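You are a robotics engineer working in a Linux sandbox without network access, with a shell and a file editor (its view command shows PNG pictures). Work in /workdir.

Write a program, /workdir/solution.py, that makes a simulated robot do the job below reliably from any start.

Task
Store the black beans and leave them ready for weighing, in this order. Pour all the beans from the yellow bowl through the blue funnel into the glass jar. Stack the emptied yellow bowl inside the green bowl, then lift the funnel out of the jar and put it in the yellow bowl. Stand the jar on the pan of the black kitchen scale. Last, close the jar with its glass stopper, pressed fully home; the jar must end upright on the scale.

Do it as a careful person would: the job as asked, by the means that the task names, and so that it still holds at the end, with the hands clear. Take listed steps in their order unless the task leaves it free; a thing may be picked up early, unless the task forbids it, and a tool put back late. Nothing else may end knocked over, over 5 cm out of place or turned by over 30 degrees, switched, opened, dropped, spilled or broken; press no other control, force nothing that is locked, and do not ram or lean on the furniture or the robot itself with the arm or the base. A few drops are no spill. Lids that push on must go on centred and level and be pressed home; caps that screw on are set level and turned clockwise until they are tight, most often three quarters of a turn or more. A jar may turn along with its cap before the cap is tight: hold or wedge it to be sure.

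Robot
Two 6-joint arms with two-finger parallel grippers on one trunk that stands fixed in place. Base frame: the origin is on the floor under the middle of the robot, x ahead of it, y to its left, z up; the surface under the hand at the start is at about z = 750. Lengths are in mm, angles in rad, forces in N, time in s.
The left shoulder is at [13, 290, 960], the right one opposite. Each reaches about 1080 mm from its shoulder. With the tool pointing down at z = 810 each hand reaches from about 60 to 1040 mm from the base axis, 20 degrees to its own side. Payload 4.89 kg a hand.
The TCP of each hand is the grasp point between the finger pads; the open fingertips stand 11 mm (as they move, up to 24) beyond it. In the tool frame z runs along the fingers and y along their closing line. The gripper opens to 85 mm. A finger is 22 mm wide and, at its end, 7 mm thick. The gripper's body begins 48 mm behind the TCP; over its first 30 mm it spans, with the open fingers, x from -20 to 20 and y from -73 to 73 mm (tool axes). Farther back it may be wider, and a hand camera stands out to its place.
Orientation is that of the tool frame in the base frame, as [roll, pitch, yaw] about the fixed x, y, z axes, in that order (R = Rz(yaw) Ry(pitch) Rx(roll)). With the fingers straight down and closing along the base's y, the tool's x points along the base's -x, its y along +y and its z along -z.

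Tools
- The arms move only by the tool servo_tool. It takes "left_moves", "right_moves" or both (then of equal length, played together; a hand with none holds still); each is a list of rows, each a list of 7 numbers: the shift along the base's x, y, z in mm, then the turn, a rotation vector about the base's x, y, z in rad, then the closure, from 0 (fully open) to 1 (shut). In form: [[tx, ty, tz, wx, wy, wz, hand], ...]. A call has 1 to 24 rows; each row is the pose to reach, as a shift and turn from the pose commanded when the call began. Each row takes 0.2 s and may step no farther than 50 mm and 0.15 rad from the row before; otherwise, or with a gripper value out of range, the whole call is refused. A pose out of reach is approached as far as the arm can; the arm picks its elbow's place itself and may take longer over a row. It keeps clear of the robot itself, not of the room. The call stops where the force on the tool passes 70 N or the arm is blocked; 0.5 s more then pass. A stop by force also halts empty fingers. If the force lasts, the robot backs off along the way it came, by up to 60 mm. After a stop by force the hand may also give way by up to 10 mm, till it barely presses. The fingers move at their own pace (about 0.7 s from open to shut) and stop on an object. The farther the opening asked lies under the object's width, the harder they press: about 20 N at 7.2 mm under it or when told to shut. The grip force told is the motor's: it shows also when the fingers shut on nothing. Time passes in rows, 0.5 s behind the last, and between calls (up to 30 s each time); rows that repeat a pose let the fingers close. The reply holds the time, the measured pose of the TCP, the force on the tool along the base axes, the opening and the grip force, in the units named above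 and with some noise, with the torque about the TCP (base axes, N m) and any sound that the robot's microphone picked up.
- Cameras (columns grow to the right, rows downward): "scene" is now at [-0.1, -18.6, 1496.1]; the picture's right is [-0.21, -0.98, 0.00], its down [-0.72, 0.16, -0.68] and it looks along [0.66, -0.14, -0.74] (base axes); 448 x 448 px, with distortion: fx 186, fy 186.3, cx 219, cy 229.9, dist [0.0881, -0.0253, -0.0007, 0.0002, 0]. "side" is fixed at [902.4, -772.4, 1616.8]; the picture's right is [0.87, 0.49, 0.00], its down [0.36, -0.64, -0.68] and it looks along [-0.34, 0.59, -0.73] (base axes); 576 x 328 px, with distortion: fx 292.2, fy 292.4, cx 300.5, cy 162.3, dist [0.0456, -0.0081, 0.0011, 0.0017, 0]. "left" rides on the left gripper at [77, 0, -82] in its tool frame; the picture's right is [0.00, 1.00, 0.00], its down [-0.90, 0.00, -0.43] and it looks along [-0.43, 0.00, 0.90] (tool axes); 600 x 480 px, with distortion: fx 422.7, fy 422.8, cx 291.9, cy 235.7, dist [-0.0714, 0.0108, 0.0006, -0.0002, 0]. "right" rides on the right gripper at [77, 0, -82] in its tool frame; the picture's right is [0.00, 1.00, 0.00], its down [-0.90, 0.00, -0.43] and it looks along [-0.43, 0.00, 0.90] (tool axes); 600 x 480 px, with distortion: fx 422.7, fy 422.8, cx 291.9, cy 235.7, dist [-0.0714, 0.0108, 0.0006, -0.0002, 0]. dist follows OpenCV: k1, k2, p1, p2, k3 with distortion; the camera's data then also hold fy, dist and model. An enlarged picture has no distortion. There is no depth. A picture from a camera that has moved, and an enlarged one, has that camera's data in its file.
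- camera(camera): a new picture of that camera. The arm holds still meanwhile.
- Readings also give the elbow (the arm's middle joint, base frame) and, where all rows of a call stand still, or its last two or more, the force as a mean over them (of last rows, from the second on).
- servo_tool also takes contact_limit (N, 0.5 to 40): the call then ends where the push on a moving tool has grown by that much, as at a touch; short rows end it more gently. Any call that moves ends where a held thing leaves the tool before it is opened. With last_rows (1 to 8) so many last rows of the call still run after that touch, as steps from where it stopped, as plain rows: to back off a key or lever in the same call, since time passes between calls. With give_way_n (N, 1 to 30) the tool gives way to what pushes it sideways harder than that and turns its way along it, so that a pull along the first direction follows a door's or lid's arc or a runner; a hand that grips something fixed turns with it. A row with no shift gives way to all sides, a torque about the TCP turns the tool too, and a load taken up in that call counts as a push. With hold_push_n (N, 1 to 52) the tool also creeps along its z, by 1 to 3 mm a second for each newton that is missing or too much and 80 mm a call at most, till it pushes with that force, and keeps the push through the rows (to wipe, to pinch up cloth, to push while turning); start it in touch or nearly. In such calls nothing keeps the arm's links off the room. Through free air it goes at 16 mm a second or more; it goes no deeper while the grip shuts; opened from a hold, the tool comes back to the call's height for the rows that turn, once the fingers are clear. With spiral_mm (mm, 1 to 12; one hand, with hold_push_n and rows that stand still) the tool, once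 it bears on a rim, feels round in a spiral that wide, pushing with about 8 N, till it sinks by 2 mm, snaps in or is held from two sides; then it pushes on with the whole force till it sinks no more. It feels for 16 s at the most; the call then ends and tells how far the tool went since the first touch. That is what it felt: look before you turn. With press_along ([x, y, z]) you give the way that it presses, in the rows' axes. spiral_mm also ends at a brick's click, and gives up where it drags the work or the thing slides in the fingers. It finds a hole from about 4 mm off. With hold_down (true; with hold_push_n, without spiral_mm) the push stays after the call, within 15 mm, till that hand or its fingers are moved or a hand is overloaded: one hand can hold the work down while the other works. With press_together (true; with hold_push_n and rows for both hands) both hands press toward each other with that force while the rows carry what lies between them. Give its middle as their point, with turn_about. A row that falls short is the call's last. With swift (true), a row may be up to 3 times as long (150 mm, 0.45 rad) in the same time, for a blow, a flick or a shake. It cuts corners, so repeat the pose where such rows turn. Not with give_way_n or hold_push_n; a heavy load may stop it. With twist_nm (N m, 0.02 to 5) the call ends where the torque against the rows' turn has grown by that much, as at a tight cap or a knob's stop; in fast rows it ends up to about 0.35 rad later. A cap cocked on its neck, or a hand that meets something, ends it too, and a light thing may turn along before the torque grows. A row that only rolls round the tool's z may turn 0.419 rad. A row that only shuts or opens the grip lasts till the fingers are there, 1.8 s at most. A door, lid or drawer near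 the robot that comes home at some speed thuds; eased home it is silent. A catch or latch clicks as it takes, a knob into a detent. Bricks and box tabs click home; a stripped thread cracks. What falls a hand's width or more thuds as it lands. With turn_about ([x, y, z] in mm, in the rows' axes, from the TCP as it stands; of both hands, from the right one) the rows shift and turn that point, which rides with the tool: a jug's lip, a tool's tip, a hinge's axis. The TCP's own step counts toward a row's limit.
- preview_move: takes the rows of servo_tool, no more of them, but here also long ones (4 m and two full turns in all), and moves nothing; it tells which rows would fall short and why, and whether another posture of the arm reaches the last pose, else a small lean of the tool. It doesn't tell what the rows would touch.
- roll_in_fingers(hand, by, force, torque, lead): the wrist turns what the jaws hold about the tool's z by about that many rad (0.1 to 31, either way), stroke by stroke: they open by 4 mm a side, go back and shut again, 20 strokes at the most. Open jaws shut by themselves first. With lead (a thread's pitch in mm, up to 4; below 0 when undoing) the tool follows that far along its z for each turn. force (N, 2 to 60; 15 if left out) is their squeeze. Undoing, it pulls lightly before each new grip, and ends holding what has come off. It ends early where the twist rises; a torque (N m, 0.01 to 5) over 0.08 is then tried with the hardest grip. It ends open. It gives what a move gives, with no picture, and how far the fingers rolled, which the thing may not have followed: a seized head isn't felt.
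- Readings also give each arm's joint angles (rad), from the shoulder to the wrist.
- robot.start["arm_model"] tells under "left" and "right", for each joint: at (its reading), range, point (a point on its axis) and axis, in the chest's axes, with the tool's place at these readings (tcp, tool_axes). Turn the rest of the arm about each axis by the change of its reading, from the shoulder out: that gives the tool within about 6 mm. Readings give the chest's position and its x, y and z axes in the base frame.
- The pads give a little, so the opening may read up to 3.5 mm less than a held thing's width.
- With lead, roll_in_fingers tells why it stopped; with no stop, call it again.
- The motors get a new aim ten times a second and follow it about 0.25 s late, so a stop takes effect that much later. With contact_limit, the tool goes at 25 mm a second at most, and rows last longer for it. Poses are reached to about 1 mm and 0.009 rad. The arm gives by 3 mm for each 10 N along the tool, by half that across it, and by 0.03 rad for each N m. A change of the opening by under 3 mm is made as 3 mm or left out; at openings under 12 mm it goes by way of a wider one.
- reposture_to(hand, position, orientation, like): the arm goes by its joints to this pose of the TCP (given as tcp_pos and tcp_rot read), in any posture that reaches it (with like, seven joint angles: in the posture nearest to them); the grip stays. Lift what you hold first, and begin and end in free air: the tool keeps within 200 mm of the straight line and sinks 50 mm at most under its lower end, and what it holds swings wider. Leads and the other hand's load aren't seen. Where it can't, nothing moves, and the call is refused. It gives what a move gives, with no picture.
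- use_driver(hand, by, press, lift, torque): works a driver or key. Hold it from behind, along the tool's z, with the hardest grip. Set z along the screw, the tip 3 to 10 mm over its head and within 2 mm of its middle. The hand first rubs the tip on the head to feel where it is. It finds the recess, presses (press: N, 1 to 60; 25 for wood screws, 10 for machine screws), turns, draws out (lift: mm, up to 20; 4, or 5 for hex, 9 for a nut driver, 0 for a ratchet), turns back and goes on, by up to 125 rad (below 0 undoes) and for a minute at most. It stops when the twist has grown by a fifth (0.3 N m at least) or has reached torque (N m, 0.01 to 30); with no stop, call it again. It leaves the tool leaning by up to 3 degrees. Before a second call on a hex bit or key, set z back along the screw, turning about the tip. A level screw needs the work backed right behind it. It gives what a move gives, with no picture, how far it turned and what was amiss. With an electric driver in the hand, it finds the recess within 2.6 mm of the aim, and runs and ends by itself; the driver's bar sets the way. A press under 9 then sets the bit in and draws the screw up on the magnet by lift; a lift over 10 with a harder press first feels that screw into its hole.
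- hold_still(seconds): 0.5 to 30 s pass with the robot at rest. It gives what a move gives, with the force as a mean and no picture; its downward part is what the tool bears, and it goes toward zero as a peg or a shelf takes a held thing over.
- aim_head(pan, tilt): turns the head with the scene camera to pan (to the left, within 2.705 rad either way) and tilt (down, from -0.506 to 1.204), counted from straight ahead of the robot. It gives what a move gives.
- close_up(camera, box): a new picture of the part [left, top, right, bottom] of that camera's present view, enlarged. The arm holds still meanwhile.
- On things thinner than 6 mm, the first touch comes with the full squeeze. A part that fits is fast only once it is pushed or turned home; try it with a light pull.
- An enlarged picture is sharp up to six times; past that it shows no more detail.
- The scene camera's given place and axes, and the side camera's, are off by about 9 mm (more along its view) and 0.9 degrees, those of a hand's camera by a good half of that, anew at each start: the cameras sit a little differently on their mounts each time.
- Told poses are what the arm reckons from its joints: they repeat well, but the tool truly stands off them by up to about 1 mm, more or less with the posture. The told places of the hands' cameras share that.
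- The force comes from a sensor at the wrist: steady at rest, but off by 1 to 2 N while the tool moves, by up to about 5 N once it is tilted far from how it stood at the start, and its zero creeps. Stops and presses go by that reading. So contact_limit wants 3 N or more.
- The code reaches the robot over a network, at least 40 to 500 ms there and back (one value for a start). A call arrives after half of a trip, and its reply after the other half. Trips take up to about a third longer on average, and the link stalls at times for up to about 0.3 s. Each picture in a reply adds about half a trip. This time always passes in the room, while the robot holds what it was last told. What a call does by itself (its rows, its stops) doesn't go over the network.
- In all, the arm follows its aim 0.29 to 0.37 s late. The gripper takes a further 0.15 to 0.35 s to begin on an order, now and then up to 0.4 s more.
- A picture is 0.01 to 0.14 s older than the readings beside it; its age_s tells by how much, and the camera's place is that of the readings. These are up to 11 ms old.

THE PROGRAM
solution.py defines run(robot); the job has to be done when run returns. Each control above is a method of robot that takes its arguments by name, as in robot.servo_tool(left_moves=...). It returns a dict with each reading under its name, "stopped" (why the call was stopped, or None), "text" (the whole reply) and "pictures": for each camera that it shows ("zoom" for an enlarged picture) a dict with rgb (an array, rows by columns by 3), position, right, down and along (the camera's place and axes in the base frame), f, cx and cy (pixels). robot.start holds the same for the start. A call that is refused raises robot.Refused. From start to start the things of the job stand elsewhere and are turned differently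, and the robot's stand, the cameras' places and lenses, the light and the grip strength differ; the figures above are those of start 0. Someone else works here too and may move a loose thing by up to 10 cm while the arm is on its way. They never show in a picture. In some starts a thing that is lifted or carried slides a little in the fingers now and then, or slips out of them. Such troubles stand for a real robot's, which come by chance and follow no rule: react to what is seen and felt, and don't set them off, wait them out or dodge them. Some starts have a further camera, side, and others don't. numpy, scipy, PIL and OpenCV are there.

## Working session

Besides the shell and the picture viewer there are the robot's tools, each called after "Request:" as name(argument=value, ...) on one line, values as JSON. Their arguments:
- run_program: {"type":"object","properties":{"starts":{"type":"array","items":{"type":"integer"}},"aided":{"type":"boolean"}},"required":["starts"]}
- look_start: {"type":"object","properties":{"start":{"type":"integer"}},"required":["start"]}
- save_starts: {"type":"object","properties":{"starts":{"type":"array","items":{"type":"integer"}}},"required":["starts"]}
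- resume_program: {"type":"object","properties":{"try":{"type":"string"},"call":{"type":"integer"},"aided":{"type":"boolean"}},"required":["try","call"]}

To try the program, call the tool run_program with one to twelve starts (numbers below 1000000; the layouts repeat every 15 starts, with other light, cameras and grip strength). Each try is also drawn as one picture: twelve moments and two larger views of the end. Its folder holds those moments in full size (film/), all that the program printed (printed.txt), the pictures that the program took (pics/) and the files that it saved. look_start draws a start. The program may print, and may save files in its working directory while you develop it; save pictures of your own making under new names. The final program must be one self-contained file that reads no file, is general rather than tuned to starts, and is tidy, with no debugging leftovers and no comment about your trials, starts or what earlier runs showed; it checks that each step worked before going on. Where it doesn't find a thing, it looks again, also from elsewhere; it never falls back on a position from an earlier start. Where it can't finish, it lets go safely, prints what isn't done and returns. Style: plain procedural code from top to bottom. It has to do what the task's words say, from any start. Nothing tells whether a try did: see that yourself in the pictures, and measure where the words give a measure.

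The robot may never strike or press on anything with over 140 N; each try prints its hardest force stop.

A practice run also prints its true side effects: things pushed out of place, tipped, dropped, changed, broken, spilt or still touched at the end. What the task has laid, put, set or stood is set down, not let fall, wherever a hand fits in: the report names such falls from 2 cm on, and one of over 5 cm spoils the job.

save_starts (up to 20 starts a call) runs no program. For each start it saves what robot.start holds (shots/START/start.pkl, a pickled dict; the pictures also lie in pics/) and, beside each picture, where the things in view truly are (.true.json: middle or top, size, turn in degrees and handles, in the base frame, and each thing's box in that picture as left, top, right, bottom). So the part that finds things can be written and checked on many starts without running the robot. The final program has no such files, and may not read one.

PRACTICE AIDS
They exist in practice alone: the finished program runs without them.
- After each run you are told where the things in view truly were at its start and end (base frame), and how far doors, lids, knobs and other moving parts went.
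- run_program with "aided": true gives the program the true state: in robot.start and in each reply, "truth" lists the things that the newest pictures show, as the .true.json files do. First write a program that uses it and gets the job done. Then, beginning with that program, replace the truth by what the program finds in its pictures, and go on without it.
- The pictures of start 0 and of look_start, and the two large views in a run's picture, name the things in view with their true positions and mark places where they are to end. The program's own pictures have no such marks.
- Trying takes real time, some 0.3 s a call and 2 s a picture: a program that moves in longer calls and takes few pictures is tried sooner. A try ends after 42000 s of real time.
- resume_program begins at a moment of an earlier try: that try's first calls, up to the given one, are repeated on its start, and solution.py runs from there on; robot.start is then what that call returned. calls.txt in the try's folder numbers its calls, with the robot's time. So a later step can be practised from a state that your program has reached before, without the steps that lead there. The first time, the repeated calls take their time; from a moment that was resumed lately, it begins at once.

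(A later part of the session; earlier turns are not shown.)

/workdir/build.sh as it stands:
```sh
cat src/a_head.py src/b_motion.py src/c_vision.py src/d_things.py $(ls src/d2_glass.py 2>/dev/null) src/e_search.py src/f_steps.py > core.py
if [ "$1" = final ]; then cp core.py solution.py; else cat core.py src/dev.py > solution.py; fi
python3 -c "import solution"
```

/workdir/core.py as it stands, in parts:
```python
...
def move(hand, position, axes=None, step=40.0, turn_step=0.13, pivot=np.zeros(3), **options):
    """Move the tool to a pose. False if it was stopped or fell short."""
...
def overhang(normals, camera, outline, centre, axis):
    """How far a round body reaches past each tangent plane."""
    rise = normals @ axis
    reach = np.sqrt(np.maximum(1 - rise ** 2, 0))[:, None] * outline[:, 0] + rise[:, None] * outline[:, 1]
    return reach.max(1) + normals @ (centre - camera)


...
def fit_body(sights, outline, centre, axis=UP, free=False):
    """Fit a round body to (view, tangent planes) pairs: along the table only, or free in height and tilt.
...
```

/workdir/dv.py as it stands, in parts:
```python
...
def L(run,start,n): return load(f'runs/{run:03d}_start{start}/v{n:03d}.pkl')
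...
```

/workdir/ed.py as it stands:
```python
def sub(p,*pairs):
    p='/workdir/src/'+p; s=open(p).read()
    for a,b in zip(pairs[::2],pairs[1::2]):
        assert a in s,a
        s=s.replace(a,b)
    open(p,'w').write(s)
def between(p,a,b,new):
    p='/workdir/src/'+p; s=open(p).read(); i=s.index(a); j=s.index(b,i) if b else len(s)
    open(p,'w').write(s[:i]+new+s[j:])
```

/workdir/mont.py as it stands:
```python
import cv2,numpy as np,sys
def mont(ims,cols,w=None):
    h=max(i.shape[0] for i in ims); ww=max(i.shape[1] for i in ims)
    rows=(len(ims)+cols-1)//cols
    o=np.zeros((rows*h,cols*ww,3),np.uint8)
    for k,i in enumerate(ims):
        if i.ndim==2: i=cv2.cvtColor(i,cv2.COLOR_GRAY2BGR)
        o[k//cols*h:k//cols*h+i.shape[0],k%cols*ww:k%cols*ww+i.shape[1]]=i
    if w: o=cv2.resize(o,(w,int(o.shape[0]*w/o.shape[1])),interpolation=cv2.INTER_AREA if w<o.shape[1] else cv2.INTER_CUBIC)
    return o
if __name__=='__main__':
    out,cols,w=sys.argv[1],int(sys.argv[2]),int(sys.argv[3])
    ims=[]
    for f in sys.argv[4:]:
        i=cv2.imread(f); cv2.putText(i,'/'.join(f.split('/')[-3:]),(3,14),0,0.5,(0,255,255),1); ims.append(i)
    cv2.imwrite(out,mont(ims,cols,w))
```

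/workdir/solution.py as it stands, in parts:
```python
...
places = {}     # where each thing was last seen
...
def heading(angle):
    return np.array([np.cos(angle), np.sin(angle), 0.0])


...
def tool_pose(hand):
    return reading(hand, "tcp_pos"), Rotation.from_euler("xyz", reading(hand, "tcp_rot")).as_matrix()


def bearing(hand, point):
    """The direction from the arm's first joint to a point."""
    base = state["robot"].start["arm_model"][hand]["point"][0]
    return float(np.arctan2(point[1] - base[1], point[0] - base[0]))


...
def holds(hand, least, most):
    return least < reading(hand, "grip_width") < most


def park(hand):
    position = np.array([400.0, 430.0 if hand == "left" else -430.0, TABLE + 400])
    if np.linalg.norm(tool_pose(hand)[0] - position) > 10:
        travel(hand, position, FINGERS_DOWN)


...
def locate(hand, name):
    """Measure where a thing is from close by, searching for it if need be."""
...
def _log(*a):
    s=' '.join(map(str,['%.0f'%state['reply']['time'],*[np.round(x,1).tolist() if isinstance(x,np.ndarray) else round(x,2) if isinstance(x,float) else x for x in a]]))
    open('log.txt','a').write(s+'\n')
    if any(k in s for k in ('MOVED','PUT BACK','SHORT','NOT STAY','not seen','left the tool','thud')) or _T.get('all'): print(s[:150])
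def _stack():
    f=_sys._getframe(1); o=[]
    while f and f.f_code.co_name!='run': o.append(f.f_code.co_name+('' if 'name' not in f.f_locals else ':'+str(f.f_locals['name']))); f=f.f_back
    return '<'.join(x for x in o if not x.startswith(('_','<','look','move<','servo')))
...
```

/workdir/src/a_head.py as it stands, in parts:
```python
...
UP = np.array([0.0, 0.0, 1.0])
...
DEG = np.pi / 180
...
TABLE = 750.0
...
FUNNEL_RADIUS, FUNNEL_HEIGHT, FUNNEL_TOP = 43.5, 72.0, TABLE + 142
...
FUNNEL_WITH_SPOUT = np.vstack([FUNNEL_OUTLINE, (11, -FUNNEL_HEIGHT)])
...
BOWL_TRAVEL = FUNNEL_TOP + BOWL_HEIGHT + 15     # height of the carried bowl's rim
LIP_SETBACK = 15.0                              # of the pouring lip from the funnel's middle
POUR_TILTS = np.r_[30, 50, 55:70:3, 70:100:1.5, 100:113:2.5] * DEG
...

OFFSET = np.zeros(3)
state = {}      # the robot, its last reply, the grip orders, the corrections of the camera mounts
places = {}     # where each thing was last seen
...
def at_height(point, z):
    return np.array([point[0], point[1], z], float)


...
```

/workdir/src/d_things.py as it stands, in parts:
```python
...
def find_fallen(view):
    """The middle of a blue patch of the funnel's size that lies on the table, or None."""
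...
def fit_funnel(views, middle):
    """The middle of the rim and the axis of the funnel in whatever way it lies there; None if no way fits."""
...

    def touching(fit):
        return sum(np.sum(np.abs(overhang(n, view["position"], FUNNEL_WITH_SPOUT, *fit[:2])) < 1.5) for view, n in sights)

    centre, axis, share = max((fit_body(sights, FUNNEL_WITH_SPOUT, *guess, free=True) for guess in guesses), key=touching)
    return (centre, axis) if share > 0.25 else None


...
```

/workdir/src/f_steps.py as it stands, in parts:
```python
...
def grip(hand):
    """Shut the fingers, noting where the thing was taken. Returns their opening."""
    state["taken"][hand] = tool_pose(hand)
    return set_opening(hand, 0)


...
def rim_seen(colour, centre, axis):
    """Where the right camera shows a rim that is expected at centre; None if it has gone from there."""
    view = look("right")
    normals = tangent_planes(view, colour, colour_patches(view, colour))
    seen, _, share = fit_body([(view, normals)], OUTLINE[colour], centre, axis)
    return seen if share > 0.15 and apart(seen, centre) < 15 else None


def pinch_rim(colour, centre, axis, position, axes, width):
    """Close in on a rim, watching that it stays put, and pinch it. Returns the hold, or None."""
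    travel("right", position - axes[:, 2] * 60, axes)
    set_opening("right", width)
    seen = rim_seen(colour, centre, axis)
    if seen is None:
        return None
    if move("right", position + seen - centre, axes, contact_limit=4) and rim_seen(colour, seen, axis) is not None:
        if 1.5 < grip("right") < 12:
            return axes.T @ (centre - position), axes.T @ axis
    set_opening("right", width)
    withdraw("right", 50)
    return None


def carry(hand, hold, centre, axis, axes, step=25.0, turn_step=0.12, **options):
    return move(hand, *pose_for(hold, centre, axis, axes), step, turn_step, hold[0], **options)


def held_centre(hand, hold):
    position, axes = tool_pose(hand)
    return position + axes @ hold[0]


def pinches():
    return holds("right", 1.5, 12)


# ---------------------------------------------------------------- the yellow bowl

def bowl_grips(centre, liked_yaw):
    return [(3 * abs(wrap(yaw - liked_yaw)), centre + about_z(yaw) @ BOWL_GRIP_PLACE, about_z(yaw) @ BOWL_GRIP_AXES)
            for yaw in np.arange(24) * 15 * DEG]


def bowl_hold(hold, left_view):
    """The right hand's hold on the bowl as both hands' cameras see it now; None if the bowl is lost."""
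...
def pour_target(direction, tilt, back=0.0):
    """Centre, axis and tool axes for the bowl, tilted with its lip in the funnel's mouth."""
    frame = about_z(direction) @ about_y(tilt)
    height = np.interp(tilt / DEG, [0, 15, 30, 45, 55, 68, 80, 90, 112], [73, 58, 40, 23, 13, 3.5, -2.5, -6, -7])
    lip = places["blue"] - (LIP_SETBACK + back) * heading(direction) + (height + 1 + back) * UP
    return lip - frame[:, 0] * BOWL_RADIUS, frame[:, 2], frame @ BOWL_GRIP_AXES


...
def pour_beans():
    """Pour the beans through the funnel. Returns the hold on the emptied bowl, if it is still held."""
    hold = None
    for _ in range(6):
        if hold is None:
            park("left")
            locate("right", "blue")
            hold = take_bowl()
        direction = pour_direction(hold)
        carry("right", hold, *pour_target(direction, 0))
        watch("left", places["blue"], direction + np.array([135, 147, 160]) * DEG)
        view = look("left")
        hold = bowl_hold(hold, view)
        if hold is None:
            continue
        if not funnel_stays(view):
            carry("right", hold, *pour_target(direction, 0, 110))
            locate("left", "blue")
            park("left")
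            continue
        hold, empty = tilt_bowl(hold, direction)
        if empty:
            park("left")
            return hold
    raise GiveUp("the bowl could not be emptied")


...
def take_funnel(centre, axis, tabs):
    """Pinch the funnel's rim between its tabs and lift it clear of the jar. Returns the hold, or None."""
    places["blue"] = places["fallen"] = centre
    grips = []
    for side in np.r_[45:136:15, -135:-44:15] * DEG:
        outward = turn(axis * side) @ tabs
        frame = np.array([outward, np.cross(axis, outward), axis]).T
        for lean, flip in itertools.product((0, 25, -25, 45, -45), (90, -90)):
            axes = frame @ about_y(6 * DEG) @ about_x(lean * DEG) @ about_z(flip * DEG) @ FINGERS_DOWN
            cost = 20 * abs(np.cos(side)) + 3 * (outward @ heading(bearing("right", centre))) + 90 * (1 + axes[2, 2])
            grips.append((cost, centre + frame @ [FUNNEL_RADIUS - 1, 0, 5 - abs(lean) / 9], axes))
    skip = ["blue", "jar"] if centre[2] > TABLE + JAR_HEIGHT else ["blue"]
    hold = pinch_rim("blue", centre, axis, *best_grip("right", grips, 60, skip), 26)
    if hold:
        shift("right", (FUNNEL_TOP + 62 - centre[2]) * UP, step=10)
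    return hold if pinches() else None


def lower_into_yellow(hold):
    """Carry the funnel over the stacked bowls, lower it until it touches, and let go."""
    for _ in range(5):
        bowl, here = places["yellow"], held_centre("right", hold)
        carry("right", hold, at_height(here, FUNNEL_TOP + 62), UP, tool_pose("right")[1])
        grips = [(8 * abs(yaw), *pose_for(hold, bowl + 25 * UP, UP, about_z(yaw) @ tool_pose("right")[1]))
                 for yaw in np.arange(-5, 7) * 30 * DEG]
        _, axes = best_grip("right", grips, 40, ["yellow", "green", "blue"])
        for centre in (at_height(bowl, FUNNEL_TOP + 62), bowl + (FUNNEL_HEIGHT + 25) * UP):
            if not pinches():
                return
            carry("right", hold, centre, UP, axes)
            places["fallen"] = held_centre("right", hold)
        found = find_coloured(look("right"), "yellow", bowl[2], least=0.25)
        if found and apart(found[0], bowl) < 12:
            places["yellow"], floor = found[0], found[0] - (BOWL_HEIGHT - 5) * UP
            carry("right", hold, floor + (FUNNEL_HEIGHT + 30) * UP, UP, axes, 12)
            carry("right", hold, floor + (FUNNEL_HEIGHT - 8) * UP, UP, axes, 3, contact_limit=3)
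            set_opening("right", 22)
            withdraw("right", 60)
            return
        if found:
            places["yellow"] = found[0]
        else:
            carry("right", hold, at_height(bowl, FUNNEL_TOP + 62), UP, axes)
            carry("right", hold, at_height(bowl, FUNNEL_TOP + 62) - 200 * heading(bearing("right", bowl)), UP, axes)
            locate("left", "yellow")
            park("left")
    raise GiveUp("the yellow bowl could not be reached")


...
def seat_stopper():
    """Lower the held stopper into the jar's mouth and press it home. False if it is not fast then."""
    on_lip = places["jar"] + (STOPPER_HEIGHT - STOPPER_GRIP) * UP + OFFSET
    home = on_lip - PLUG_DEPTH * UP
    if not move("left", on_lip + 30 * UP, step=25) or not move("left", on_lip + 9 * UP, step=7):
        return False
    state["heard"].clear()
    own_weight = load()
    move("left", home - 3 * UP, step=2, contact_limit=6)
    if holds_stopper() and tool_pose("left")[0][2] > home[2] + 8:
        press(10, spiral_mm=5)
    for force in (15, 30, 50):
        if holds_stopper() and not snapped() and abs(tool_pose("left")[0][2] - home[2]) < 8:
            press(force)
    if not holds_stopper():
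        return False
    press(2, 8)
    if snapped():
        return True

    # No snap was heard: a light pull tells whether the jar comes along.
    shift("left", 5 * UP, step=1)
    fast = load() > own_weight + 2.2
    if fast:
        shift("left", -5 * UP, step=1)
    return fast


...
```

```bash
cd /workdir && ls runs | tail -8; grep -E "funnel_pose|locate" runs/020_start12/log.txt | cut -c1-220; cat runs/020_start12/printed.txt | cut -c1-200; grep -E "funnel_pose" runs/019*/log.txt | cut -c1-220; cat dv.py
```

```text
017_start33
017_start34
017_start35
017_start36
017_start37
018_start27
019_start27
020_start12
258 locate v2 right fallen [726.7, -181.9, 785.0] err [17.7, -9.9]
264 funnel_pose v3 [711.1, -169.6, 775.6] [47.7, -17.2, 26.7] [1.2, -47.1, -32.6] [709.0, -172.0, 777.0] 61
282 locate v6 right fallen [725.2, -178.0, 785.0] err [16.2, -6.0]
286 funnel_pose v7 [711.1, -169.8, 778.4] [47.8, -17.1, 26.6] [1.5, -47.0, -32.8] [709.0, -172.0, 776.0] 61
322 MOVED v10 funnel [709.0, -172.0, 776.0] -> [832.0, -133.0, 777.0] tilt 61 sight<locate:fallen<funnel_pose
325 locate v11 right fallen [818.7, -140.5, 785.0] err [-13.3, -7.5]
329 funnel_pose v12 [834.3, -137.6, 778.5] [-49.3, -11.0, 27.0] [26.9, -37.7, 33.7] [832.0, -133.0, 777.0] 61
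350 locate v15 right fallen [819.2, -139.0, 785.0] err [-12.8, -6.0]
360 funnel_pose v16 [833.2, -137.4, 779.1] [-49.6, -12.3, 25.9] [25.9, -41.3, 30.1] [832.0, -133.0, 777.0] 61
401 MOVED v19 funnel [832.0, -133.0, 777.0] -> [544.0, -261.0, 777.0] tilt 61 sight<locate:fallen<funnel_pose
404 locate v20 right fallen [535.3, -271.7, 785.0] err [-8.7, -10.7]
414 funnel_pose v21 [547.1, -264.4, 777.1] [-40.7, -29.6, 27.4] [40.1, -25.8, 31.8] [544.0, -261.0, 777.0] 61
450 MOVED v24 funnel [544.0, -261.0, 777.0] -> [649.0, -352.0, 777.0] tilt 61 sight<locate:fallen<funnel_pose
453 locate v25 right fallen [647.9, -338.3, 785.0] err [-1.1, 13.7]
459 funnel_pose v26 [650.8, -340.5, 762.5] [-8.9, 23.1, 51.6] [45.3, 34.3, -7.5] [649.0, -352.0, 777.0] 61
476 locate v28 right fallen [647.2, -338.0, 785.0] err [-1.8, 14.0]
480 funnel_pose v29 [647.1, -353.0, 772.7] [-2.9, 49.4, 28.8] [49.3, 16.8, -23.8] [649.0, -352.0, 776.0] 61
247 servo   ['heard: thud'] [661.9, -143.6, 958.5] [0.4, -0.3, 0.6] w 26.0 set_opening
0 fell [709.0, -172.0, 777.0] 61 est [ 711. -170.  776.] 62
  hold False elev 70
0 fell [709.0, -172.0, 776.0] 61 est [ 711. -170.  778.] 62
  hold True elev 70
311 servo   ['heard: thud'] [618.1, -144.6, 959.3] [0.6, -1.7, -0.6] w 26.0 set_opening
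322 MOVED v10 funnel [709.0, -172.0, 776.0] -> [832.0, -133.0, 777.0] tilt 61 sight<locate:fallen<funnel_pose
1 fell [832.0, -133.0, 777.0] 61 est [ 834. -138.  779.] 62
  hold False elev 63
1 fell [832.0, -133.0, 777.0] 61 est [ 833. -137.  779.] 63
  hold True elev 67
387 SHORT right [809.1, -104.0, 953.1] [806.3, -104.9, 959.5] carry
391 servo   ['heard: thud'] [636.7, -185.6, 958.7] [1.0, 1.5, 0.6] w 26.4 set_opening
401 MOVED v19 funnel [832.0, -133.0, 777.0] -> [544.0, -261.0, 777.0] tilt 61 sight<locate:fallen<funnel_pose
2 fell [544.0, -261.0, 777.0] 61 est [ 547. -264.  777.] 61
  hold True elev 70
434 SHORT right [511.3, -242.6, 954.0] [511.4, -243.5, 956.3] carry
439 servo   ['heard: thud'] [699.4, -190.1, 959.7] [0.3, 1.1, 0.4] w 26.4 set_opening
450 MOVED v24 funnel [544.0, -261.0, 777.0] -> [649.0, -352.0, 777.0] tilt 61 sight<locate:fallen<funnel_pose
3 fell [649.0, -352.0, 777.0] 61 est [ 651. -340.  763.] 26
  hold False elev 70
3 fell [649.0, -352.0, 776.0] 61 est [ 647. -353.  773.] 60
  hold True elev 45
506 MOVED v32 funnel [650.0, -353.0, 777.0] -> [801.0, -317.0, 878.0] tilt 8 lower_into_yellow
523 MOVED v33 funnel [801.0, -317.0, 878.0] -> [797.0, -322.0, 800.0] tilt 0 sight<funnel_in_bowl
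True
from core import *
import pickle,glob,sys
from mont import mont
def load(f):
    d=pickle.load(open(f,'rb')); d['pic']['rgb']=cv2.imdecode(d['png'],1); d['view']=as_view(d['pic'],d['mount']); return d
def L(run,start,n): return load(f'runs/{run:03d}_start{start}/v{n:03d}.pkl')
def bgr(v): return np.clip(v['image'][...,::-1]*190,0,255).astype(np.uint8).copy()
def pose_of(d,h): r=d['reply']; return np.array(r[h+'_tcp_pos']),Rotation.from_euler('xyz',r[h+'_tcp_rot']).as_matrix()
def edges(v,col,im):
    for c in colour_patches(v,col): cv2.polylines(im,[c],True,(255,0,255),1)
    return im
def tagged(pat,tag):
    for f in sorted(glob.glob(f'runs/{pat}/v*.pkl')):
        if tag in pickle.load(open(f,'rb'))['tag']: yield f,load(f)
if __name__=='__main__':
    run,cols,w=map(int,sys.argv[1:4]); ims=[]
    for a in sys.argv[4:]:
        col=None
        if ':' in a: a,col=a.split(':')
        q=list(map(int,a.split('/')))
        if len(q)==3: run,start,n=q
        elif len(q)==2: start,n=q
        else: n=q[0]
        d=L(run,start,n); im=bgr(d['view'])
        if col: edges(d['view'],{'y':'yellow','g':'green','b':'blue'}[col],im)
        cv2.putText(im,f"{run}/{start}/{n} t{d['reply']['time']:.0f} "+d['tag'][:35],(3,20),0,0.6,(0,0,255),2); ims.append(im)
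    cv2.imwrite('v/a.png',mont(ims,cols,w))
```

```bash
cd /workdir && python3 - <<'EOF'
from ed import *
sub('d_things.py','''    def touching(fit):
        return sum(np.sum(np.abs(overhang(n, view["position"], FUNNEL_WITH_SPOUT, *fit[:2])) < 1.5) for view, n in sights)

    centre, axis, share = max((fit_body(sights, FUNNEL_WITH_SPOUT, *guess, free=True) for guess in guesses), key=touching)
    return (centre, axis) if share > 0.25 else None
''','''    best, most = None, 0
    for guess in guesses:
        *pose, share = fit_body(sights, FUNNEL_WITH_SPOUT, *guess, free=True)
        sunk = overhang(-UP[None], TABLE * UP, FUNNEL_WITH_SPOUT, *pose)[0]
        touching = sum(np.sum(np.abs(overhang(n, v["position"], FUNNEL_WITH_SPOUT, *pose)) < 1.5) for v, n in sights)
        if share > 0.25 and sunk < 10 and touching > most:
            best, most = pose, touching
    return best
''')
sub('f_steps.py','''    if move("right", position + seen - centre, axes, contact_limit=4) and rim_seen(colour, seen, axis) is not None:
        if 1.5 < grip("right") < 12:
''','''    if move("right", position + seen - centre, axes, contact_limit=4):
        lying = axis[2] < 0.9       # too little of a lying thing's rim shows from here
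        if (lying or rim_seen(colour, seen, axis) is not None) and 1.5 < grip("right") < 12:
''')
EOF
sh build.sh && cat > t20.py <<'EOF'
from dv import *
for a,b in ((2,3),(6,7),(11,12),(15,16),(20,21),(25,26),(28,29)):
    A,B=L(20,12,a),L(20,12,b); m=find_fallen(A['view']); p=fit_funnel([A['view'],B['view']],m)
    t=B['known']['funnel']
    print(a,None if p is None else ((p[0]-36*p[1]-t['centre']).round(1),round(np.arccos(p[1][2])/DEG)),t['tilt'])
EOF
python3 t20.py
```

```text
2 (array([ 2.1,  2.4, -1.4]), 62) 61
6 (array([2.1, 2.2, 2.4]), 62) 61
11 (array([ 2.3, -4.6,  1.5]), 62) 61
15 (array([ 1.2, -4.4,  2.1]), 63) 61
20 (array([ 3.1, -3.4,  0.1]), 61) 61
25 (array([0.6, 2.1, 7.7]), 67) 61
28 (array([-1.9, -1. , -3.3]), 60) 61
```

```bash
cd /workdir && cat > ex4.py <<'EOF'

# ---- corrupt remembered places once each
_rng=None; _done=set()
def _off(lo,hi):
    return heading(_rng.uniform(0,6.28))*_rng.uniform(lo,hi)
def _before(fn,name,lo,hi):
    f=globals()[fn]
    def g(*a,**k):
        if fn not in _done:
            _done.add(fn); o=_off(lo,hi); places[name]=places[name]+o; _log('CORRUPT',fn,name,o); print('corrupt',fn,name,o.round())
        return f(*a,**k)
    globals()[fn]=g
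_before('pour_direction','blue',30,100)
_before('lower_into_green','green',30,100)
_before('lower_into_yellow','yellow',30,100)
_before('lower_onto_scale','scale',30,100)
_before('close_jar','jar',20,60)
_run2=run
def run(robot):
    global _rng,OFFSET
    _rng=np.random.default_rng(int(abs(robot.start['left_tcp_pos'][0])*10))
    OFFSET=_off(2.5,4.5); print('offset',OFFSET.round(1))
    _run2(robot)
EOF
sh build.sh && cat ex4.py >> solution.py && python3 -c "import solution"
```

```text
(no output)
```

Request:
run_program(starts=[1,2,3,4,5,6], aided=true)

```text
start 1: the program ran to its end; ended at 589 s after 313 calls; force stops 0; side effects: none; picture: runs/021_start1/film.png
truly, at the start (base frame, mm): bowl middle [605.0, 35.0, 779.0], turned 90.0 degrees; glass jar middle [730.0, 24.0, 806.0], turned 85.0 degrees; green bowl top [637.0, -165.0, 755.0], turned 71.0 degrees; funnel middle [730.0, 20.0, 856.0], turned 90.0 degrees; yellow bowl top [605.0, 35.0, 755.0], turned 90.0 degrees; kitchen scale pan top [427.0, 2.0, 768.0], turned 180.0 degrees; bowl middle [637.0, -165.0, 779.0], turned 71.0 degrees; kitchen scale middle [427.0, 20.0, 759.0], turned 180.0 degrees
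truly, at the end (base frame, mm): bowl middle [633.0, -165.0, 791.0], turned 93.0 degrees; glass jar middle [427.0, -3.0, 824.0], turned 85.0 degrees; green bowl top [637.0, -165.0, 755.0], turned 71.0 degrees; funnel middle [636.0, -169.0, 803.0], turned 86.0 degrees; yellow bowl top [631.0, -165.0, 767.0], turned 93.0 degrees; kitchen scale pan top [427.0, 2.0, 768.0], turned -180.0 degrees
truly, parts that move: kitchen scale tare button slides from 0 (shut) to 2 (open) mm: -0 at the start, -0 to -0 on the way, -0 at the end
offset [ 0.2 -2.5  0. ]
corrupt pour_direction blue [-74.  42.   0.]
111 FUNNEL NOT STAYING
119 SHORT left [733.6, -1.9, 1007.0] [734.5, 3.6, 1007.3] travel<aim_camera<sight<locate:blue<pour_beans
120 SHORT left [727.8, 38.1, 1038.3] [727.3, 32.6, 1037.4] travel<aim_camera<sight<locate:blue<pour_beans
corrupt lower_into_green green [-18.  61.   0.]
corrupt lower_into_yellow yellow [-38.  -2.   0.]
corrupt lower_onto_scale scale [-3. 52.  0.]
corrupt close_jar jar [19. 14.  0.]
469 PUT BACK left close_jar<g:jar
real 581 pics 86

start 2: the program ran to its end; ended at 638 s after 310 calls; force stops 0; side effects: none; picture: runs/021_start2/film.png
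truly, at the start (base frame, mm): bowl middle [632.0, 78.0, 779.0], turned 145.0 degrees; glass jar middle [673.0, -151.0, 806.0], turned 85.0 degrees; green bowl top [563.0, -353.0, 755.0], turned 135.0 degrees; funnel middle [673.0, -155.0, 856.0], turned 90.0 degrees; yellow bowl top [632.0, 78.0, 755.0], turned 145.0 degrees; kitchen scale pan top [370.0, -173.0, 768.0], turned -180.0 degrees; bowl middle [563.0, -353.0, 779.0], turned 135.0 degrees; kitchen scale tare button middle [315.0, -69.0, 769.0], slid to -0.0 (shut 0.0, open 2.0)
truly, at the end (base frame, mm): bowl middle [561.0, -352.0, 791.0], turned 152.0 degrees; glass jar middle [372.0, -173.0, 824.0], turned 85.0 degrees; green bowl top [563.0, -353.0, 755.0], turned 134.0 degrees; funnel middle [560.0, -356.0, 804.0], turned 86.0 degrees; yellow bowl top [559.0, -352.0, 767.0], turned 152.0 degrees; kitchen scale pan top [370.0, -173.0, 768.0], turned -180.0 degrees; glass stopper middle [372.0, -173.0, 888.0], turned 90.0 degrees; bowl middle [563.0, -353.0, 779.0], turned 134.0 degrees
truly, parts that move: kitchen scale tare button slides from 0 (shut) to 2 (open) mm: -0 at the start, -0 to -0 on the way, -0 at the end
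offset [ 3.  -0.9  0. ]
corrupt pour_direction blue [-75.  -3.   0.]
116 FUNNEL NOT STAYING
corrupt lower_into_green green [-39. -29.   0.]
corrupt lower_into_yellow yellow [-45. -35.   0.]
corrupt lower_onto_scale scale [-38. -12.   0.]
corrupt close_jar jar [ -3. -23.   0.]
516 PUT BACK left close_jar<g:jar
real 639 pics 85

start 3: the program ran to its end; ended at 608 s after 302 calls; force stops 0; side effects: none; picture: runs/021_start3/film.png
truly, at the start (base frame, mm): bowl middle [598.0, -86.0, 779.0], turned 90.0 degrees; glass jar middle [723.0, -97.0, 806.0], turned 85.0 degrees; green bowl top [595.0, -360.0, 755.0], turned -10.0 degrees; funnel middle [723.0, -101.0, 856.0], turned 90.0 degrees; yellow bowl top [598.0, -86.0, 755.0], turned 90.0 degrees; kitchen scale pan top [420.0, -119.0, 768.0], turned 180.0 degrees; bowl middle [595.0, -360.0, 779.0], turned -10.0 degrees; kitchen scale middle [420.0, -101.0, 759.0], turned 180.0 degrees
truly, at the end (base frame, mm): bowl middle [593.0, -361.0, 791.0], turned 61.0 degrees; glass jar middle [419.0, -119.0, 824.0], turned 85.0 degrees; green bowl top [595.0, -360.0, 755.0], turned -9.0 degrees; funnel middle [593.0, -365.0, 803.0], turned 88.0 degrees; yellow bowl top [591.0, -361.0, 767.0], turned 61.0 degrees; kitchen scale pan top [420.0, -119.0, 768.0], turned -180.0 degrees; glass stopper middle [419.0, -119.0, 888.0], turned 90.0 degrees; bowl middle [595.0, -360.0, 779.0], turned -9.0 degrees
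truly, parts that move: kitchen scale tare button slides from 0 (shut) to 2 (open) mm: -0 at the start, -0 to -0 on the way, -0 at the end
offset [-2.5  0.6  0. ]
corrupt pour_direction blue [-21.  39.   0.]
111 FUNNEL NOT STAYING
corrupt lower_into_green green [-67.  -3.   0.]
corrupt lower_into_yellow yellow [-10.  30.   0.]
corrupt lower_onto_scale scale [-44.  51.   0.]
corrupt close_jar jar [-3. 59.  0.]
486 PUT BACK left close_jar<g:jar
real 622 pics 82

start 4: the program ran to its end; ended at 551 s after 301 calls; force stops 0; side effects: none; picture: runs/021_start4/film.png
truly, at the start (base frame, mm): bowl middle [608.0, -15.0, 779.0], turned 90.0 degrees; glass jar middle [733.0, -26.0, 806.0], turned 85.0 degrees; green bowl top [760.0, -188.0, 755.0], turned 2.0 degrees; funnel middle [733.0, -30.0, 856.0], turned 90.0 degrees; yellow bowl top [608.0, -15.0, 755.0], turned 90.0 degrees; kitchen scale pan top [430.0, -48.0, 768.0], turned -180.0 degrees
truly, at the end (base frame, mm): bowl middle [758.0, -187.0, 792.0], turned 84.0 degrees; glass jar middle [425.0, -46.0, 824.0], turned 87.0 degrees; green bowl top [760.0, -187.0, 755.0], turned 1.0 degrees; funnel middle [757.0, -192.0, 804.0], turned 88.0 degrees; yellow bowl top [757.0, -187.0, 768.0], turned 84.0 degrees; kitchen scale pan top [430.0, -48.0, 768.0], turned -180.0 degrees
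truly, parts that move: kitchen scale tare button slides from 0 (shut) to 2 (open) mm: -0 at the start, -0 to -0 on the way, -0 at the end
offset [-3.8 -2.3  0. ]
corrupt pour_direction blue [87. 24.  0.]
99 FUNNEL NOT STAYING
101 SHORT right [904.5, -194.5, 1083.8] [878.1, -167.2, 1046.7] carry<pour_beans
corrupt lower_into_green green [-54.   6.   0.]
corrupt lower_into_yellow yellow [ 26. -92.   0.]
corrupt lower_onto_scale scale [  9. -73.   0.]
corrupt close_jar jar [  5. -58.   0.]
440 PUT BACK left close_jar<g:jar
real 555 pics 82

start 5: the program ran to its end; ended at 610 s after 354 calls; force stops 0; side effects: none; picture: runs/021_start5/film.png
truly, at the start (base frame, mm): bowl middle [648.0, -153.0, 779.0], turned 90.0 degrees; glass jar middle [773.0, -164.0, 806.0], turned 85.0 degrees; green bowl top [609.0, -497.0, 755.0], turned -103.0 degrees; funnel middle [773.0, -168.0, 856.0], turned 90.0 degrees; yellow bowl top [648.0, -153.0, 755.0], turned 90.0 degrees; kitchen scale pan top [470.0, -186.0, 768.0], turned -180.0 degrees; bowl middle [609.0, -497.0, 779.0], turned -103.0 degrees
truly, at the end (base frame, mm): bowl middle [607.0, -496.0, 792.0], turned 16.0 degrees; glass jar middle [467.0, -187.0, 824.0], turned 85.0 degrees; green bowl top [609.0, -497.0, 755.0], turned -102.0 degrees; funnel middle [608.0, -503.0, 804.0], turned 87.0 degrees; yellow bowl top [605.0, -495.0, 768.0], turned 16.0 degrees; kitchen scale pan top [470.0, -186.0, 768.0], turned -180.0 degrees; glass stopper middle [467.0, -187.0, 888.0], turned 90.0 degrees; bowl middle [609.0, -497.0, 779.0], turned -102.0 degrees
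truly, parts that move: kitchen scale tare button slides from 0 (shut) to 2 (open) mm: -0 at the start, -0 to -0 on the way, -0 at the end
offset [-2.8 -0.1  0. ]
corrupt pour_direction blue [ 51. -72.   0.]
102 FUNNEL NOT STAYING
corrupt lower_into_green green [22. 41.  0.]
corrupt lower_into_yellow yellow [ 33. -13.   0.]
corrupt lower_onto_scale scale [ 49. -21.   0.]
corrupt close_jar jar [-39.  25.   0.]
498 PUT BACK left close_jar<g:jar
real 610 pics 96

start 6: the program ran to its end; ended at 619 s after 316 calls; force stops 0; side effects: none; picture: runs/021_start6/film.png
truly, at the start (base frame, mm): bowl middle [695.0, 0.0, 779.0], turned 2.0 degrees; glass jar middle [723.0, -207.0, 806.0], turned 85.0 degrees; green bowl top [897.0, -431.0, 755.0], turned 32.0 degrees; funnel middle [723.0, -211.0, 856.0], turned 90.0 degrees; yellow bowl top [695.0, 0.0, 755.0], turned 2.0 degrees; kitchen scale pan top [420.0, -229.0, 768.0], turned -180.0 degrees
truly, at the end (base frame, mm): bowl middle [897.0, -431.0, 788.0], turned -13.0 degrees; glass jar middle [420.0, -225.0, 824.0], turned 87.0 degrees; green bowl top [897.0, -431.0, 755.0], turned 32.0 degrees; funnel middle [894.0, -433.0, 800.0], turned 92.0 degrees; yellow bowl top [897.0, -431.0, 764.0], turned -13.0 degrees; kitchen scale pan top [420.0, -229.0, 768.0], turned -180.0 degrees; glass stopper middle [420.0, -225.0, 888.0], turned 90.0 degrees; kitchen scale middle [420.0, -211.0, 759.0], turned -180.0 degrees
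truly, parts that move: kitchen scale tare button slides from 0 (shut) to 2 (open) mm: -0 at the start, -0 to -0 on the way, -0 at the end
offset [1.2 2.6 0. ]
corrupt pour_direction blue [-37.  41.   0.]
107 FUNNEL NOT STAYING
corrupt lower_into_green green [-67. -65.   0.]
corrupt lower_into_yellow yellow [-92.  -0.   0.]
corrupt lower_onto_scale scale [52. -1.  0.]
corrupt close_jar jar [-9. 29.  0.]
503 PUT BACK left close_jar<g:jar
real 635 pics 87
```

```bash
cd /workdir && for s in 1 2 3 4 5 6; do echo == $s; sed -n '/PUT BACK/,$p' runs/021_start$s/log.txt | grep -E "servo|load|INHAND|PUT" | tail -9 | cut -c1-230; done; sed -n '/FUNNEL NOT/,/CORRUPT lower_into_green/p' runs/021_start1/log.txt | cut -c1-200 | head -20
```

```text
== 1
502 PUT v83 glass stopper [748.0, 313.0, 772.0] tilt 0
511 servo stopped in row 10 (right hand): TOUCH  [] [426.0, -0.1, 876.7] [-0.4, -0.6, -1.9] w 80.4 move<lower_onto_scale<g:scale<move_jar<close_jar<g:jar
535 PUT v84 glass jar [425.0, 0.0, 824.0] tilt 0
562 INHAND v86 glass stopper [-0.5, -0.3, 19.7] tilt 0
566 load 0.9
572 servo stopped in row 13 (left hand): TOUCH  [] [426.2, -3.3, 909.7] [0.0, -0.5, 0.6] w 50.8 move<seat_stopper<close_jar<g:jar
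575 servo  15 [] [427.0, -3.2, 909.3] [-1.8, -0.3, 14.5] w 50.8 press<seat_stopper<close_jar<g:jar
578 servo  30 ['heard: snap'] [426.7, -3.1, 908.2] [-4.6, 3.9, 28.8] w 50.8 press<seat_stopper<close_jar<g:jar
580 servo  2 [] [426.7, -3.1, 908.3] [-0.3, -0.5, 0.3] w 50.8 press<seat_stopper<close_jar<g:jar
== 2
548 INHAND v82 glass jar [-0.9, 0.1, 52.9] tilt 0
548 PUT v82 glass stopper [648.0, 263.0, 772.0] tilt 0
558 servo stopped in row 9 (right hand): TOUCH  [] [369.6, -171.4, 876.6] [0.3, -0.3, -2.6] w 80.6 move<lower_onto_scale<g:scale<move_jar<close_jar<g:jar
583 PUT v83 glass jar [369.0, -172.0, 824.0] tilt 0
613 INHAND v85 glass stopper [0.2, 0.7, 20.9] tilt 0
617 load 0.9
623 servo stopped in row 14 (left hand): TOUCH  [] [373.1, -172.6, 910.3] [0.4, 0.8, 1.3] w 50.9 move<seat_stopper<close_jar<g:jar
626 servo  15 ['heard: snap'] [372.6, -172.7, 909.0] [-1.2, 2.9, 13.3] w 50.9 press<seat_stopper<close_jar<g:jar
628 servo  2 [] [372.6, -172.7, 909.0] [0.0, 0.7, 0.3] w 50.9 press<seat_stopper<close_jar<g:jar
== 3
518 PUT v79 glass stopper [699.0, 264.0, 772.0] tilt 0
528 servo stopped in row 9 (right hand): TOUCH  [] [420.4, -120.1, 876.6] [0.4, -0.2, -2.6] w 80.8 move<lower_onto_scale<g:scale<move_jar<close_jar<g:jar
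553 PUT v80 glass jar [420.0, -120.0, 824.0] tilt 0
580 INHAND v82 glass stopper [-0.3, -0.2, 20.4] tilt 0
584 load 0.3
590 servo stopped in row 14 (left hand): TOUCH  [] [418.1, -119.4, 910.0] [-0.7, 0.0, 0.9] w 50.8 move<seat_stopper<close_jar<g:jar
593 servo  15 [] [418.2, -119.7, 909.9] [-2.4, 0.9, 13.6] w 50.8 press<seat_stopper<close_jar<g:jar
596 servo  30 ['heard: snap'] [418.1, -119.7, 909.0] [-4.2, 4.6, 29.5] w 50.8 press<seat_stopper<close_jar<g:jar
598 servo  2 [] [418.0, -119.7, 909.0] [-0.5, 0.0, 0.5] w 50.8 press<seat_stopper<close_jar<g:jar
== 4
470 INHAND v79 glass jar [-1.0, 0.4, 52.8] tilt 0
470 PUT v79 glass stopper [748.0, 262.0, 772.0] tilt 0
479 servo stopped in row 10 (right hand): TOUCH  [] [427.7, -47.1, 876.5] [0.1, 0.1, -2.1] w 80.8 move<lower_onto_scale<g:scale<move_jar<close_jar<g:jar
502 PUT v80 glass jar [427.0, -46.0, 824.0] tilt 0
528 INHAND v82 glass stopper [-0.7, -0.0, 22.4] tilt 0
531 load 0.6
535 servo stopped in row 7 (left hand): TOUCH  [] [423.7, -49.6, 924.6] [0.5, -0.1, 1.0] w 50.8 move<seat_stopper<close_jar<g:jar
540 servo stopped in row 10 (left hand): it sank and bears again, or is held from two sides 10 ['heard: snap'] [424.8, -46.7, 910.8] [-0.5, 0.3, 1.8] w 50.8 press<seat_stopper<close_jar<g:jar
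543 servo  2 [] [424.8, -46.7, 910.8] [-0.4, 0.2, 0.4] w 50.8 press<seat_stopper<close_jar<g:jar
== 5
537 servo stopped in row 9 (right hand): TOUCH  [] [470.2, -186.5, 876.4] [-0.1, 0.5, -2.4] w 80.4 move<lower_onto_scale<g:scale<move_jar<close_jar<g:jar
560 PUT v94 glass jar [470.0, -187.0, 824.0] tilt 0
560 PUT v94 glass stopper [748.0, 314.0, 772.0] tilt 0
585 INHAND v96 glass stopper [0.8, 0.7, 20.1] tilt 0
589 load 0.7
594 servo stopped in row 13 (left hand): TOUCH  [] [467.5, -186.9, 909.8] [0.0, -0.2, 0.5] w 50.7 move<seat_stopper<close_jar<g:jar
596 servo  15 [] [467.7, -187.1, 909.6] [-0.2, -0.3, 13.7] w 50.7 press<seat_stopper<close_jar<g:jar
599 servo  30 ['heard: snap'] [467.8, -187.0, 908.3] [-2.5, 4.8, 28.2] w 50.7 press<seat_stopper<close_jar<g:jar
602 servo  2 [] [467.2, -187.0, 908.3] [0.5, 0.0, -0.1] w 50.7 press<seat_stopper<close_jar<g:jar
== 6
534 INHAND v84 glass jar [-1.3, -0.1, 52.6] tilt 0
534 PUT v84 glass stopper [697.0, 213.0, 772.0] tilt 0
543 servo stopped in row 9 (right hand): TOUCH  [] [419.8, -227.9, 876.7] [-0.3, -0.1, -3.8] w 80.9 move<lower_onto_scale<g:scale<move_jar<close_jar<g:jar
567 PUT v85 glass jar [420.0, -227.0, 824.0] tilt 0
594 INHAND v87 glass stopper [-0.4, 0.5, 20.5] tilt 0
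598 load 1.1
604 servo stopped in row 13 (left hand): TOUCH  [] [420.7, -225.3, 910.0] [0.2, -0.4, 0.9] w 50.8 move<seat_stopper<close_jar<g:jar
606 servo  15 ['heard: snap'] [420.8, -225.4, 908.8] [-1.8, -0.8, 15.1] w 50.8 press<seat_stopper<close_jar<g:jar
609 servo  2 [] [420.9, -224.9, 908.8] [0.1, 0.0, 0.1] w 50.8 press<seat_stopper<close_jar<g:jar
111 FUNNEL NOT STAYING
119 SHORT left [733.6, -1.9, 1007.0] [734.5, 3.6, 1007.3] travel<aim_camera<sight<locate:blue<pour_beans
120 SHORT left [727.8, 38.1, 1038.3] [727.3, 32.6, 1037.4] travel<aim_camera<sight<locate:blue<pour_beans
123 INHAND v26 yellow bowl [43.4, -44.7, 60.1] tilt None
123 locate v26 left blue [729.7, 24.9, 892.0] err [-0.3, 0.9]
134 held v28 yellow [11.5, -60.9, 22.2] [-35.3, -18.6, -41.1] tilt 4.3 err ([-0.2, -0.5, 0.1], 4) w 5.6
170 held v40 yellow [10.9, -61.0, 23.8] [-34.4, -18.7, -41.8] tilt 79.1 err ([0.6, -1.5, -1.3], 80) w 5.6
191 held v46 yellow [10.6, -60.5, 23.7] [-34.4, -18.3, -42.0] tilt 92.0 err ([0.9, -1.7, -1.1], 93) w 5.6
219 beans_seen v53 -> False
229 CORRUPT lower_into_green green [-18.0, 60.6, 0.0]
```

View /workdir/runs/021_start1/film.png

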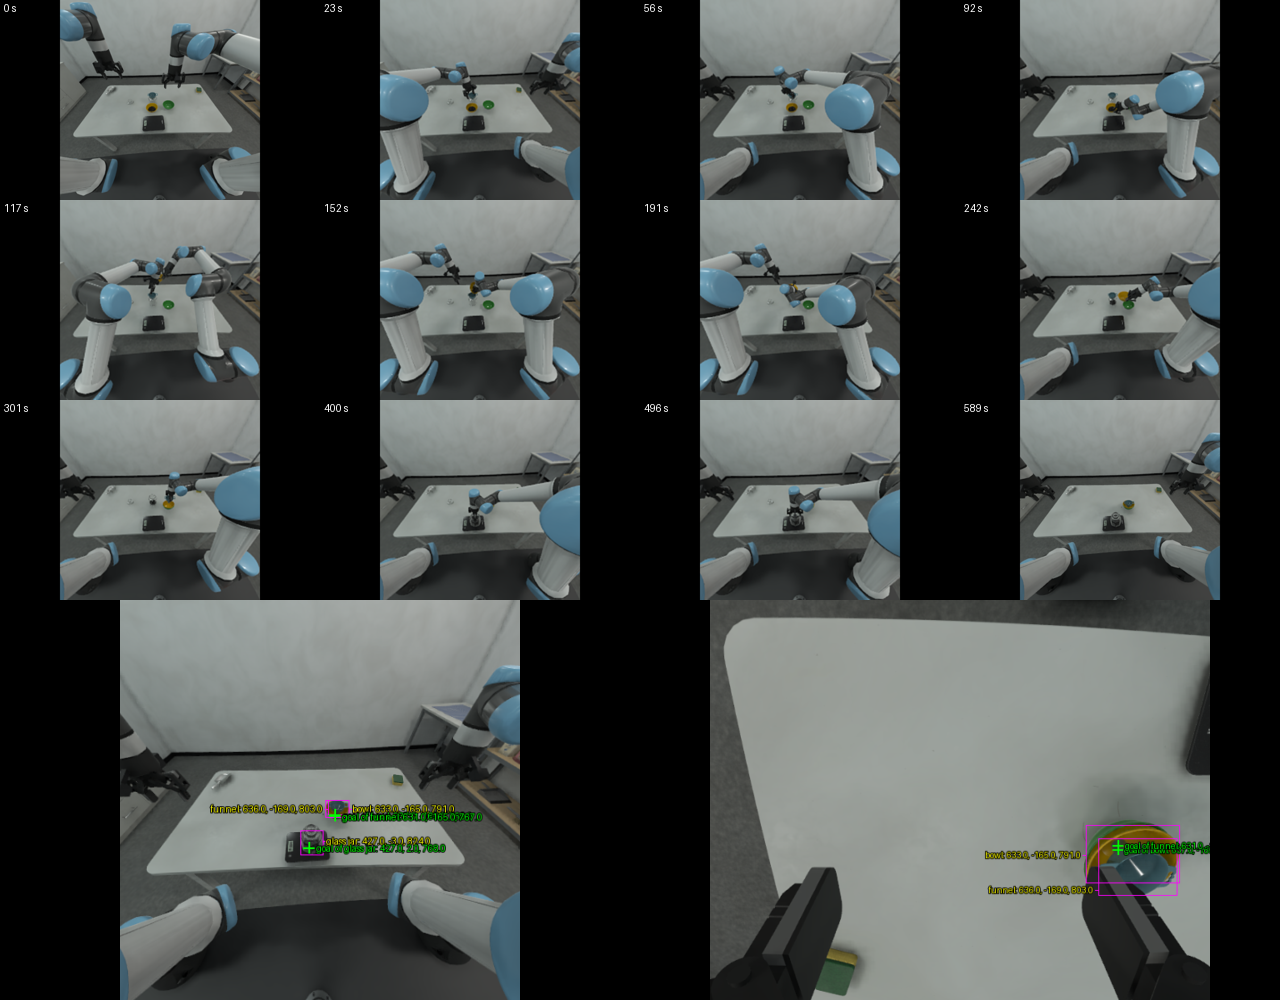

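```bash
cd /workdir && python3 - <<'EOF'
from ed import *
sub('a_head.py','''OFFSET = np.zeros(3)
''','')
sub('f_steps.py',''' * UP + OFFSET
''',''' * UP
''',
'''def pinches():
    return holds("right", 1.5, 12)
''','''def pinches():
    return holds("right", 1.5, 12)


def look_again(hold, name, height):
    """Draw what the right hand holds back at a safe height, and let the left camera find its target anew."""
    here, axes = at_height(held_centre("right", hold), height), tool_pose("right")[1]
    carry("right", hold, here, UP, axes)
    carry("right", hold, here - 200 * heading(bearing("right", here)), UP, axes)
    locate("left", name)
    park("left")
''',
'''            carry("right", hold, *pour_target(direction, 0, 110))
            locate("left", "blue")
            park("left")
            continue
''','''            look_again(hold, "blue", BOWL_TRAVEL)
            continue
''',
'''        if seen is None:
            carry("right", hold, at_height(green, BOWL_TRAVEL), UP, axes)
            carry("right", hold, at_height(green, BOWL_TRAVEL) - 200 * heading(bearing("right", green)), UP, axes)
            seen = locate("left", "green")
        places["green"] = seen
        park("left")
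''','''        if seen is None:
            look_again(hold, "green", BOWL_TRAVEL)
        else:
            places["green"] = seen
            park("left")
''',
'''            carry("right", hold, at_height(bowl, FUNNEL_TOP + 62), UP, axes)
            carry("right", hold, at_height(bowl, FUNNEL_TOP + 62) - 200 * heading(bearing("right", bowl)), UP, axes)
            locate("left", "yellow")
            park("left")
''','''            look_again(hold, "yellow", FUNNEL_TRAVEL)
''',
'''(FUNNEL_TOP + 62 - centre[2])''','''(FUNNEL_TRAVEL - centre[2])''',
'''at_height(here, FUNNEL_TOP + 62)''','''at_height(here, FUNNEL_TRAVEL)''',
'''at_height(bowl, FUNNEL_TOP + 62)''','''at_height(bowl, FUNNEL_TRAVEL)''')
sub('a_head.py','''LIP_SETBACK = 15.0 ''','''FUNNEL_TRAVEL = FUNNEL_TOP + 62                 # and of the carried funnel's
LIP_SETBACK = 15.0 ''')
EOF
grep -n "FUNNEL_TOP + 62" src/*.py
cat > ex4.py <<'EOF'

# ---- corrupt remembered places once each
_rng=None; _done=set()
def _off(lo,hi):
    return heading(_rng.uniform(0,6.28))*_rng.uniform(lo,hi)
def _before(fn,name,lo,hi):
    f=globals()[fn]
    def g(*a,**k):
        if fn not in _done:
            _done.add(fn); o=_off(lo,hi); places[name]=places[name]+o; _log('CORRUPT',fn,name,o)
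        return f(*a,**k)
    globals()[fn]=g
_before('pour_direction','blue',30,100)
_before('lower_into_green','green',30,100)
_before('lower_into_yellow','yellow',30,100)
_la=look_again
def look_again(h,n,z):
    print('look again',n); _la(h,n,z)
# force the far branch once each for green and yellow
_find=find
def find(v,n):
    if n=='green' and 'lower_into_green' in _stack() and 'g' not in _done: _done.add('g'); return None
    return _find(v,n)
_fc=find_coloured
def find_coloured(v,c,*a,**k):
    if c=='yellow' and _stack().startswith('find_coloured<lower_into_yellow') and 'y' not in _done: _done.add('y'); return None
    return _fc(v,c,*a,**k)
# no snap is heard
def snapped(): return False
_run2=run
def run(robot):
    global _rng
    _rng=np.random.default_rng(int(abs(robot.start['left_tcp_pos'][0])*10))
    _run2(robot)
EOF
sh build.sh && cat ex4.py >> solution.py && python3 -c "import solution"
```

```text
src/a_head.py:49:FUNNEL_TRAVEL = FUNNEL_TOP + 62                 # and of the carried funnel's
```

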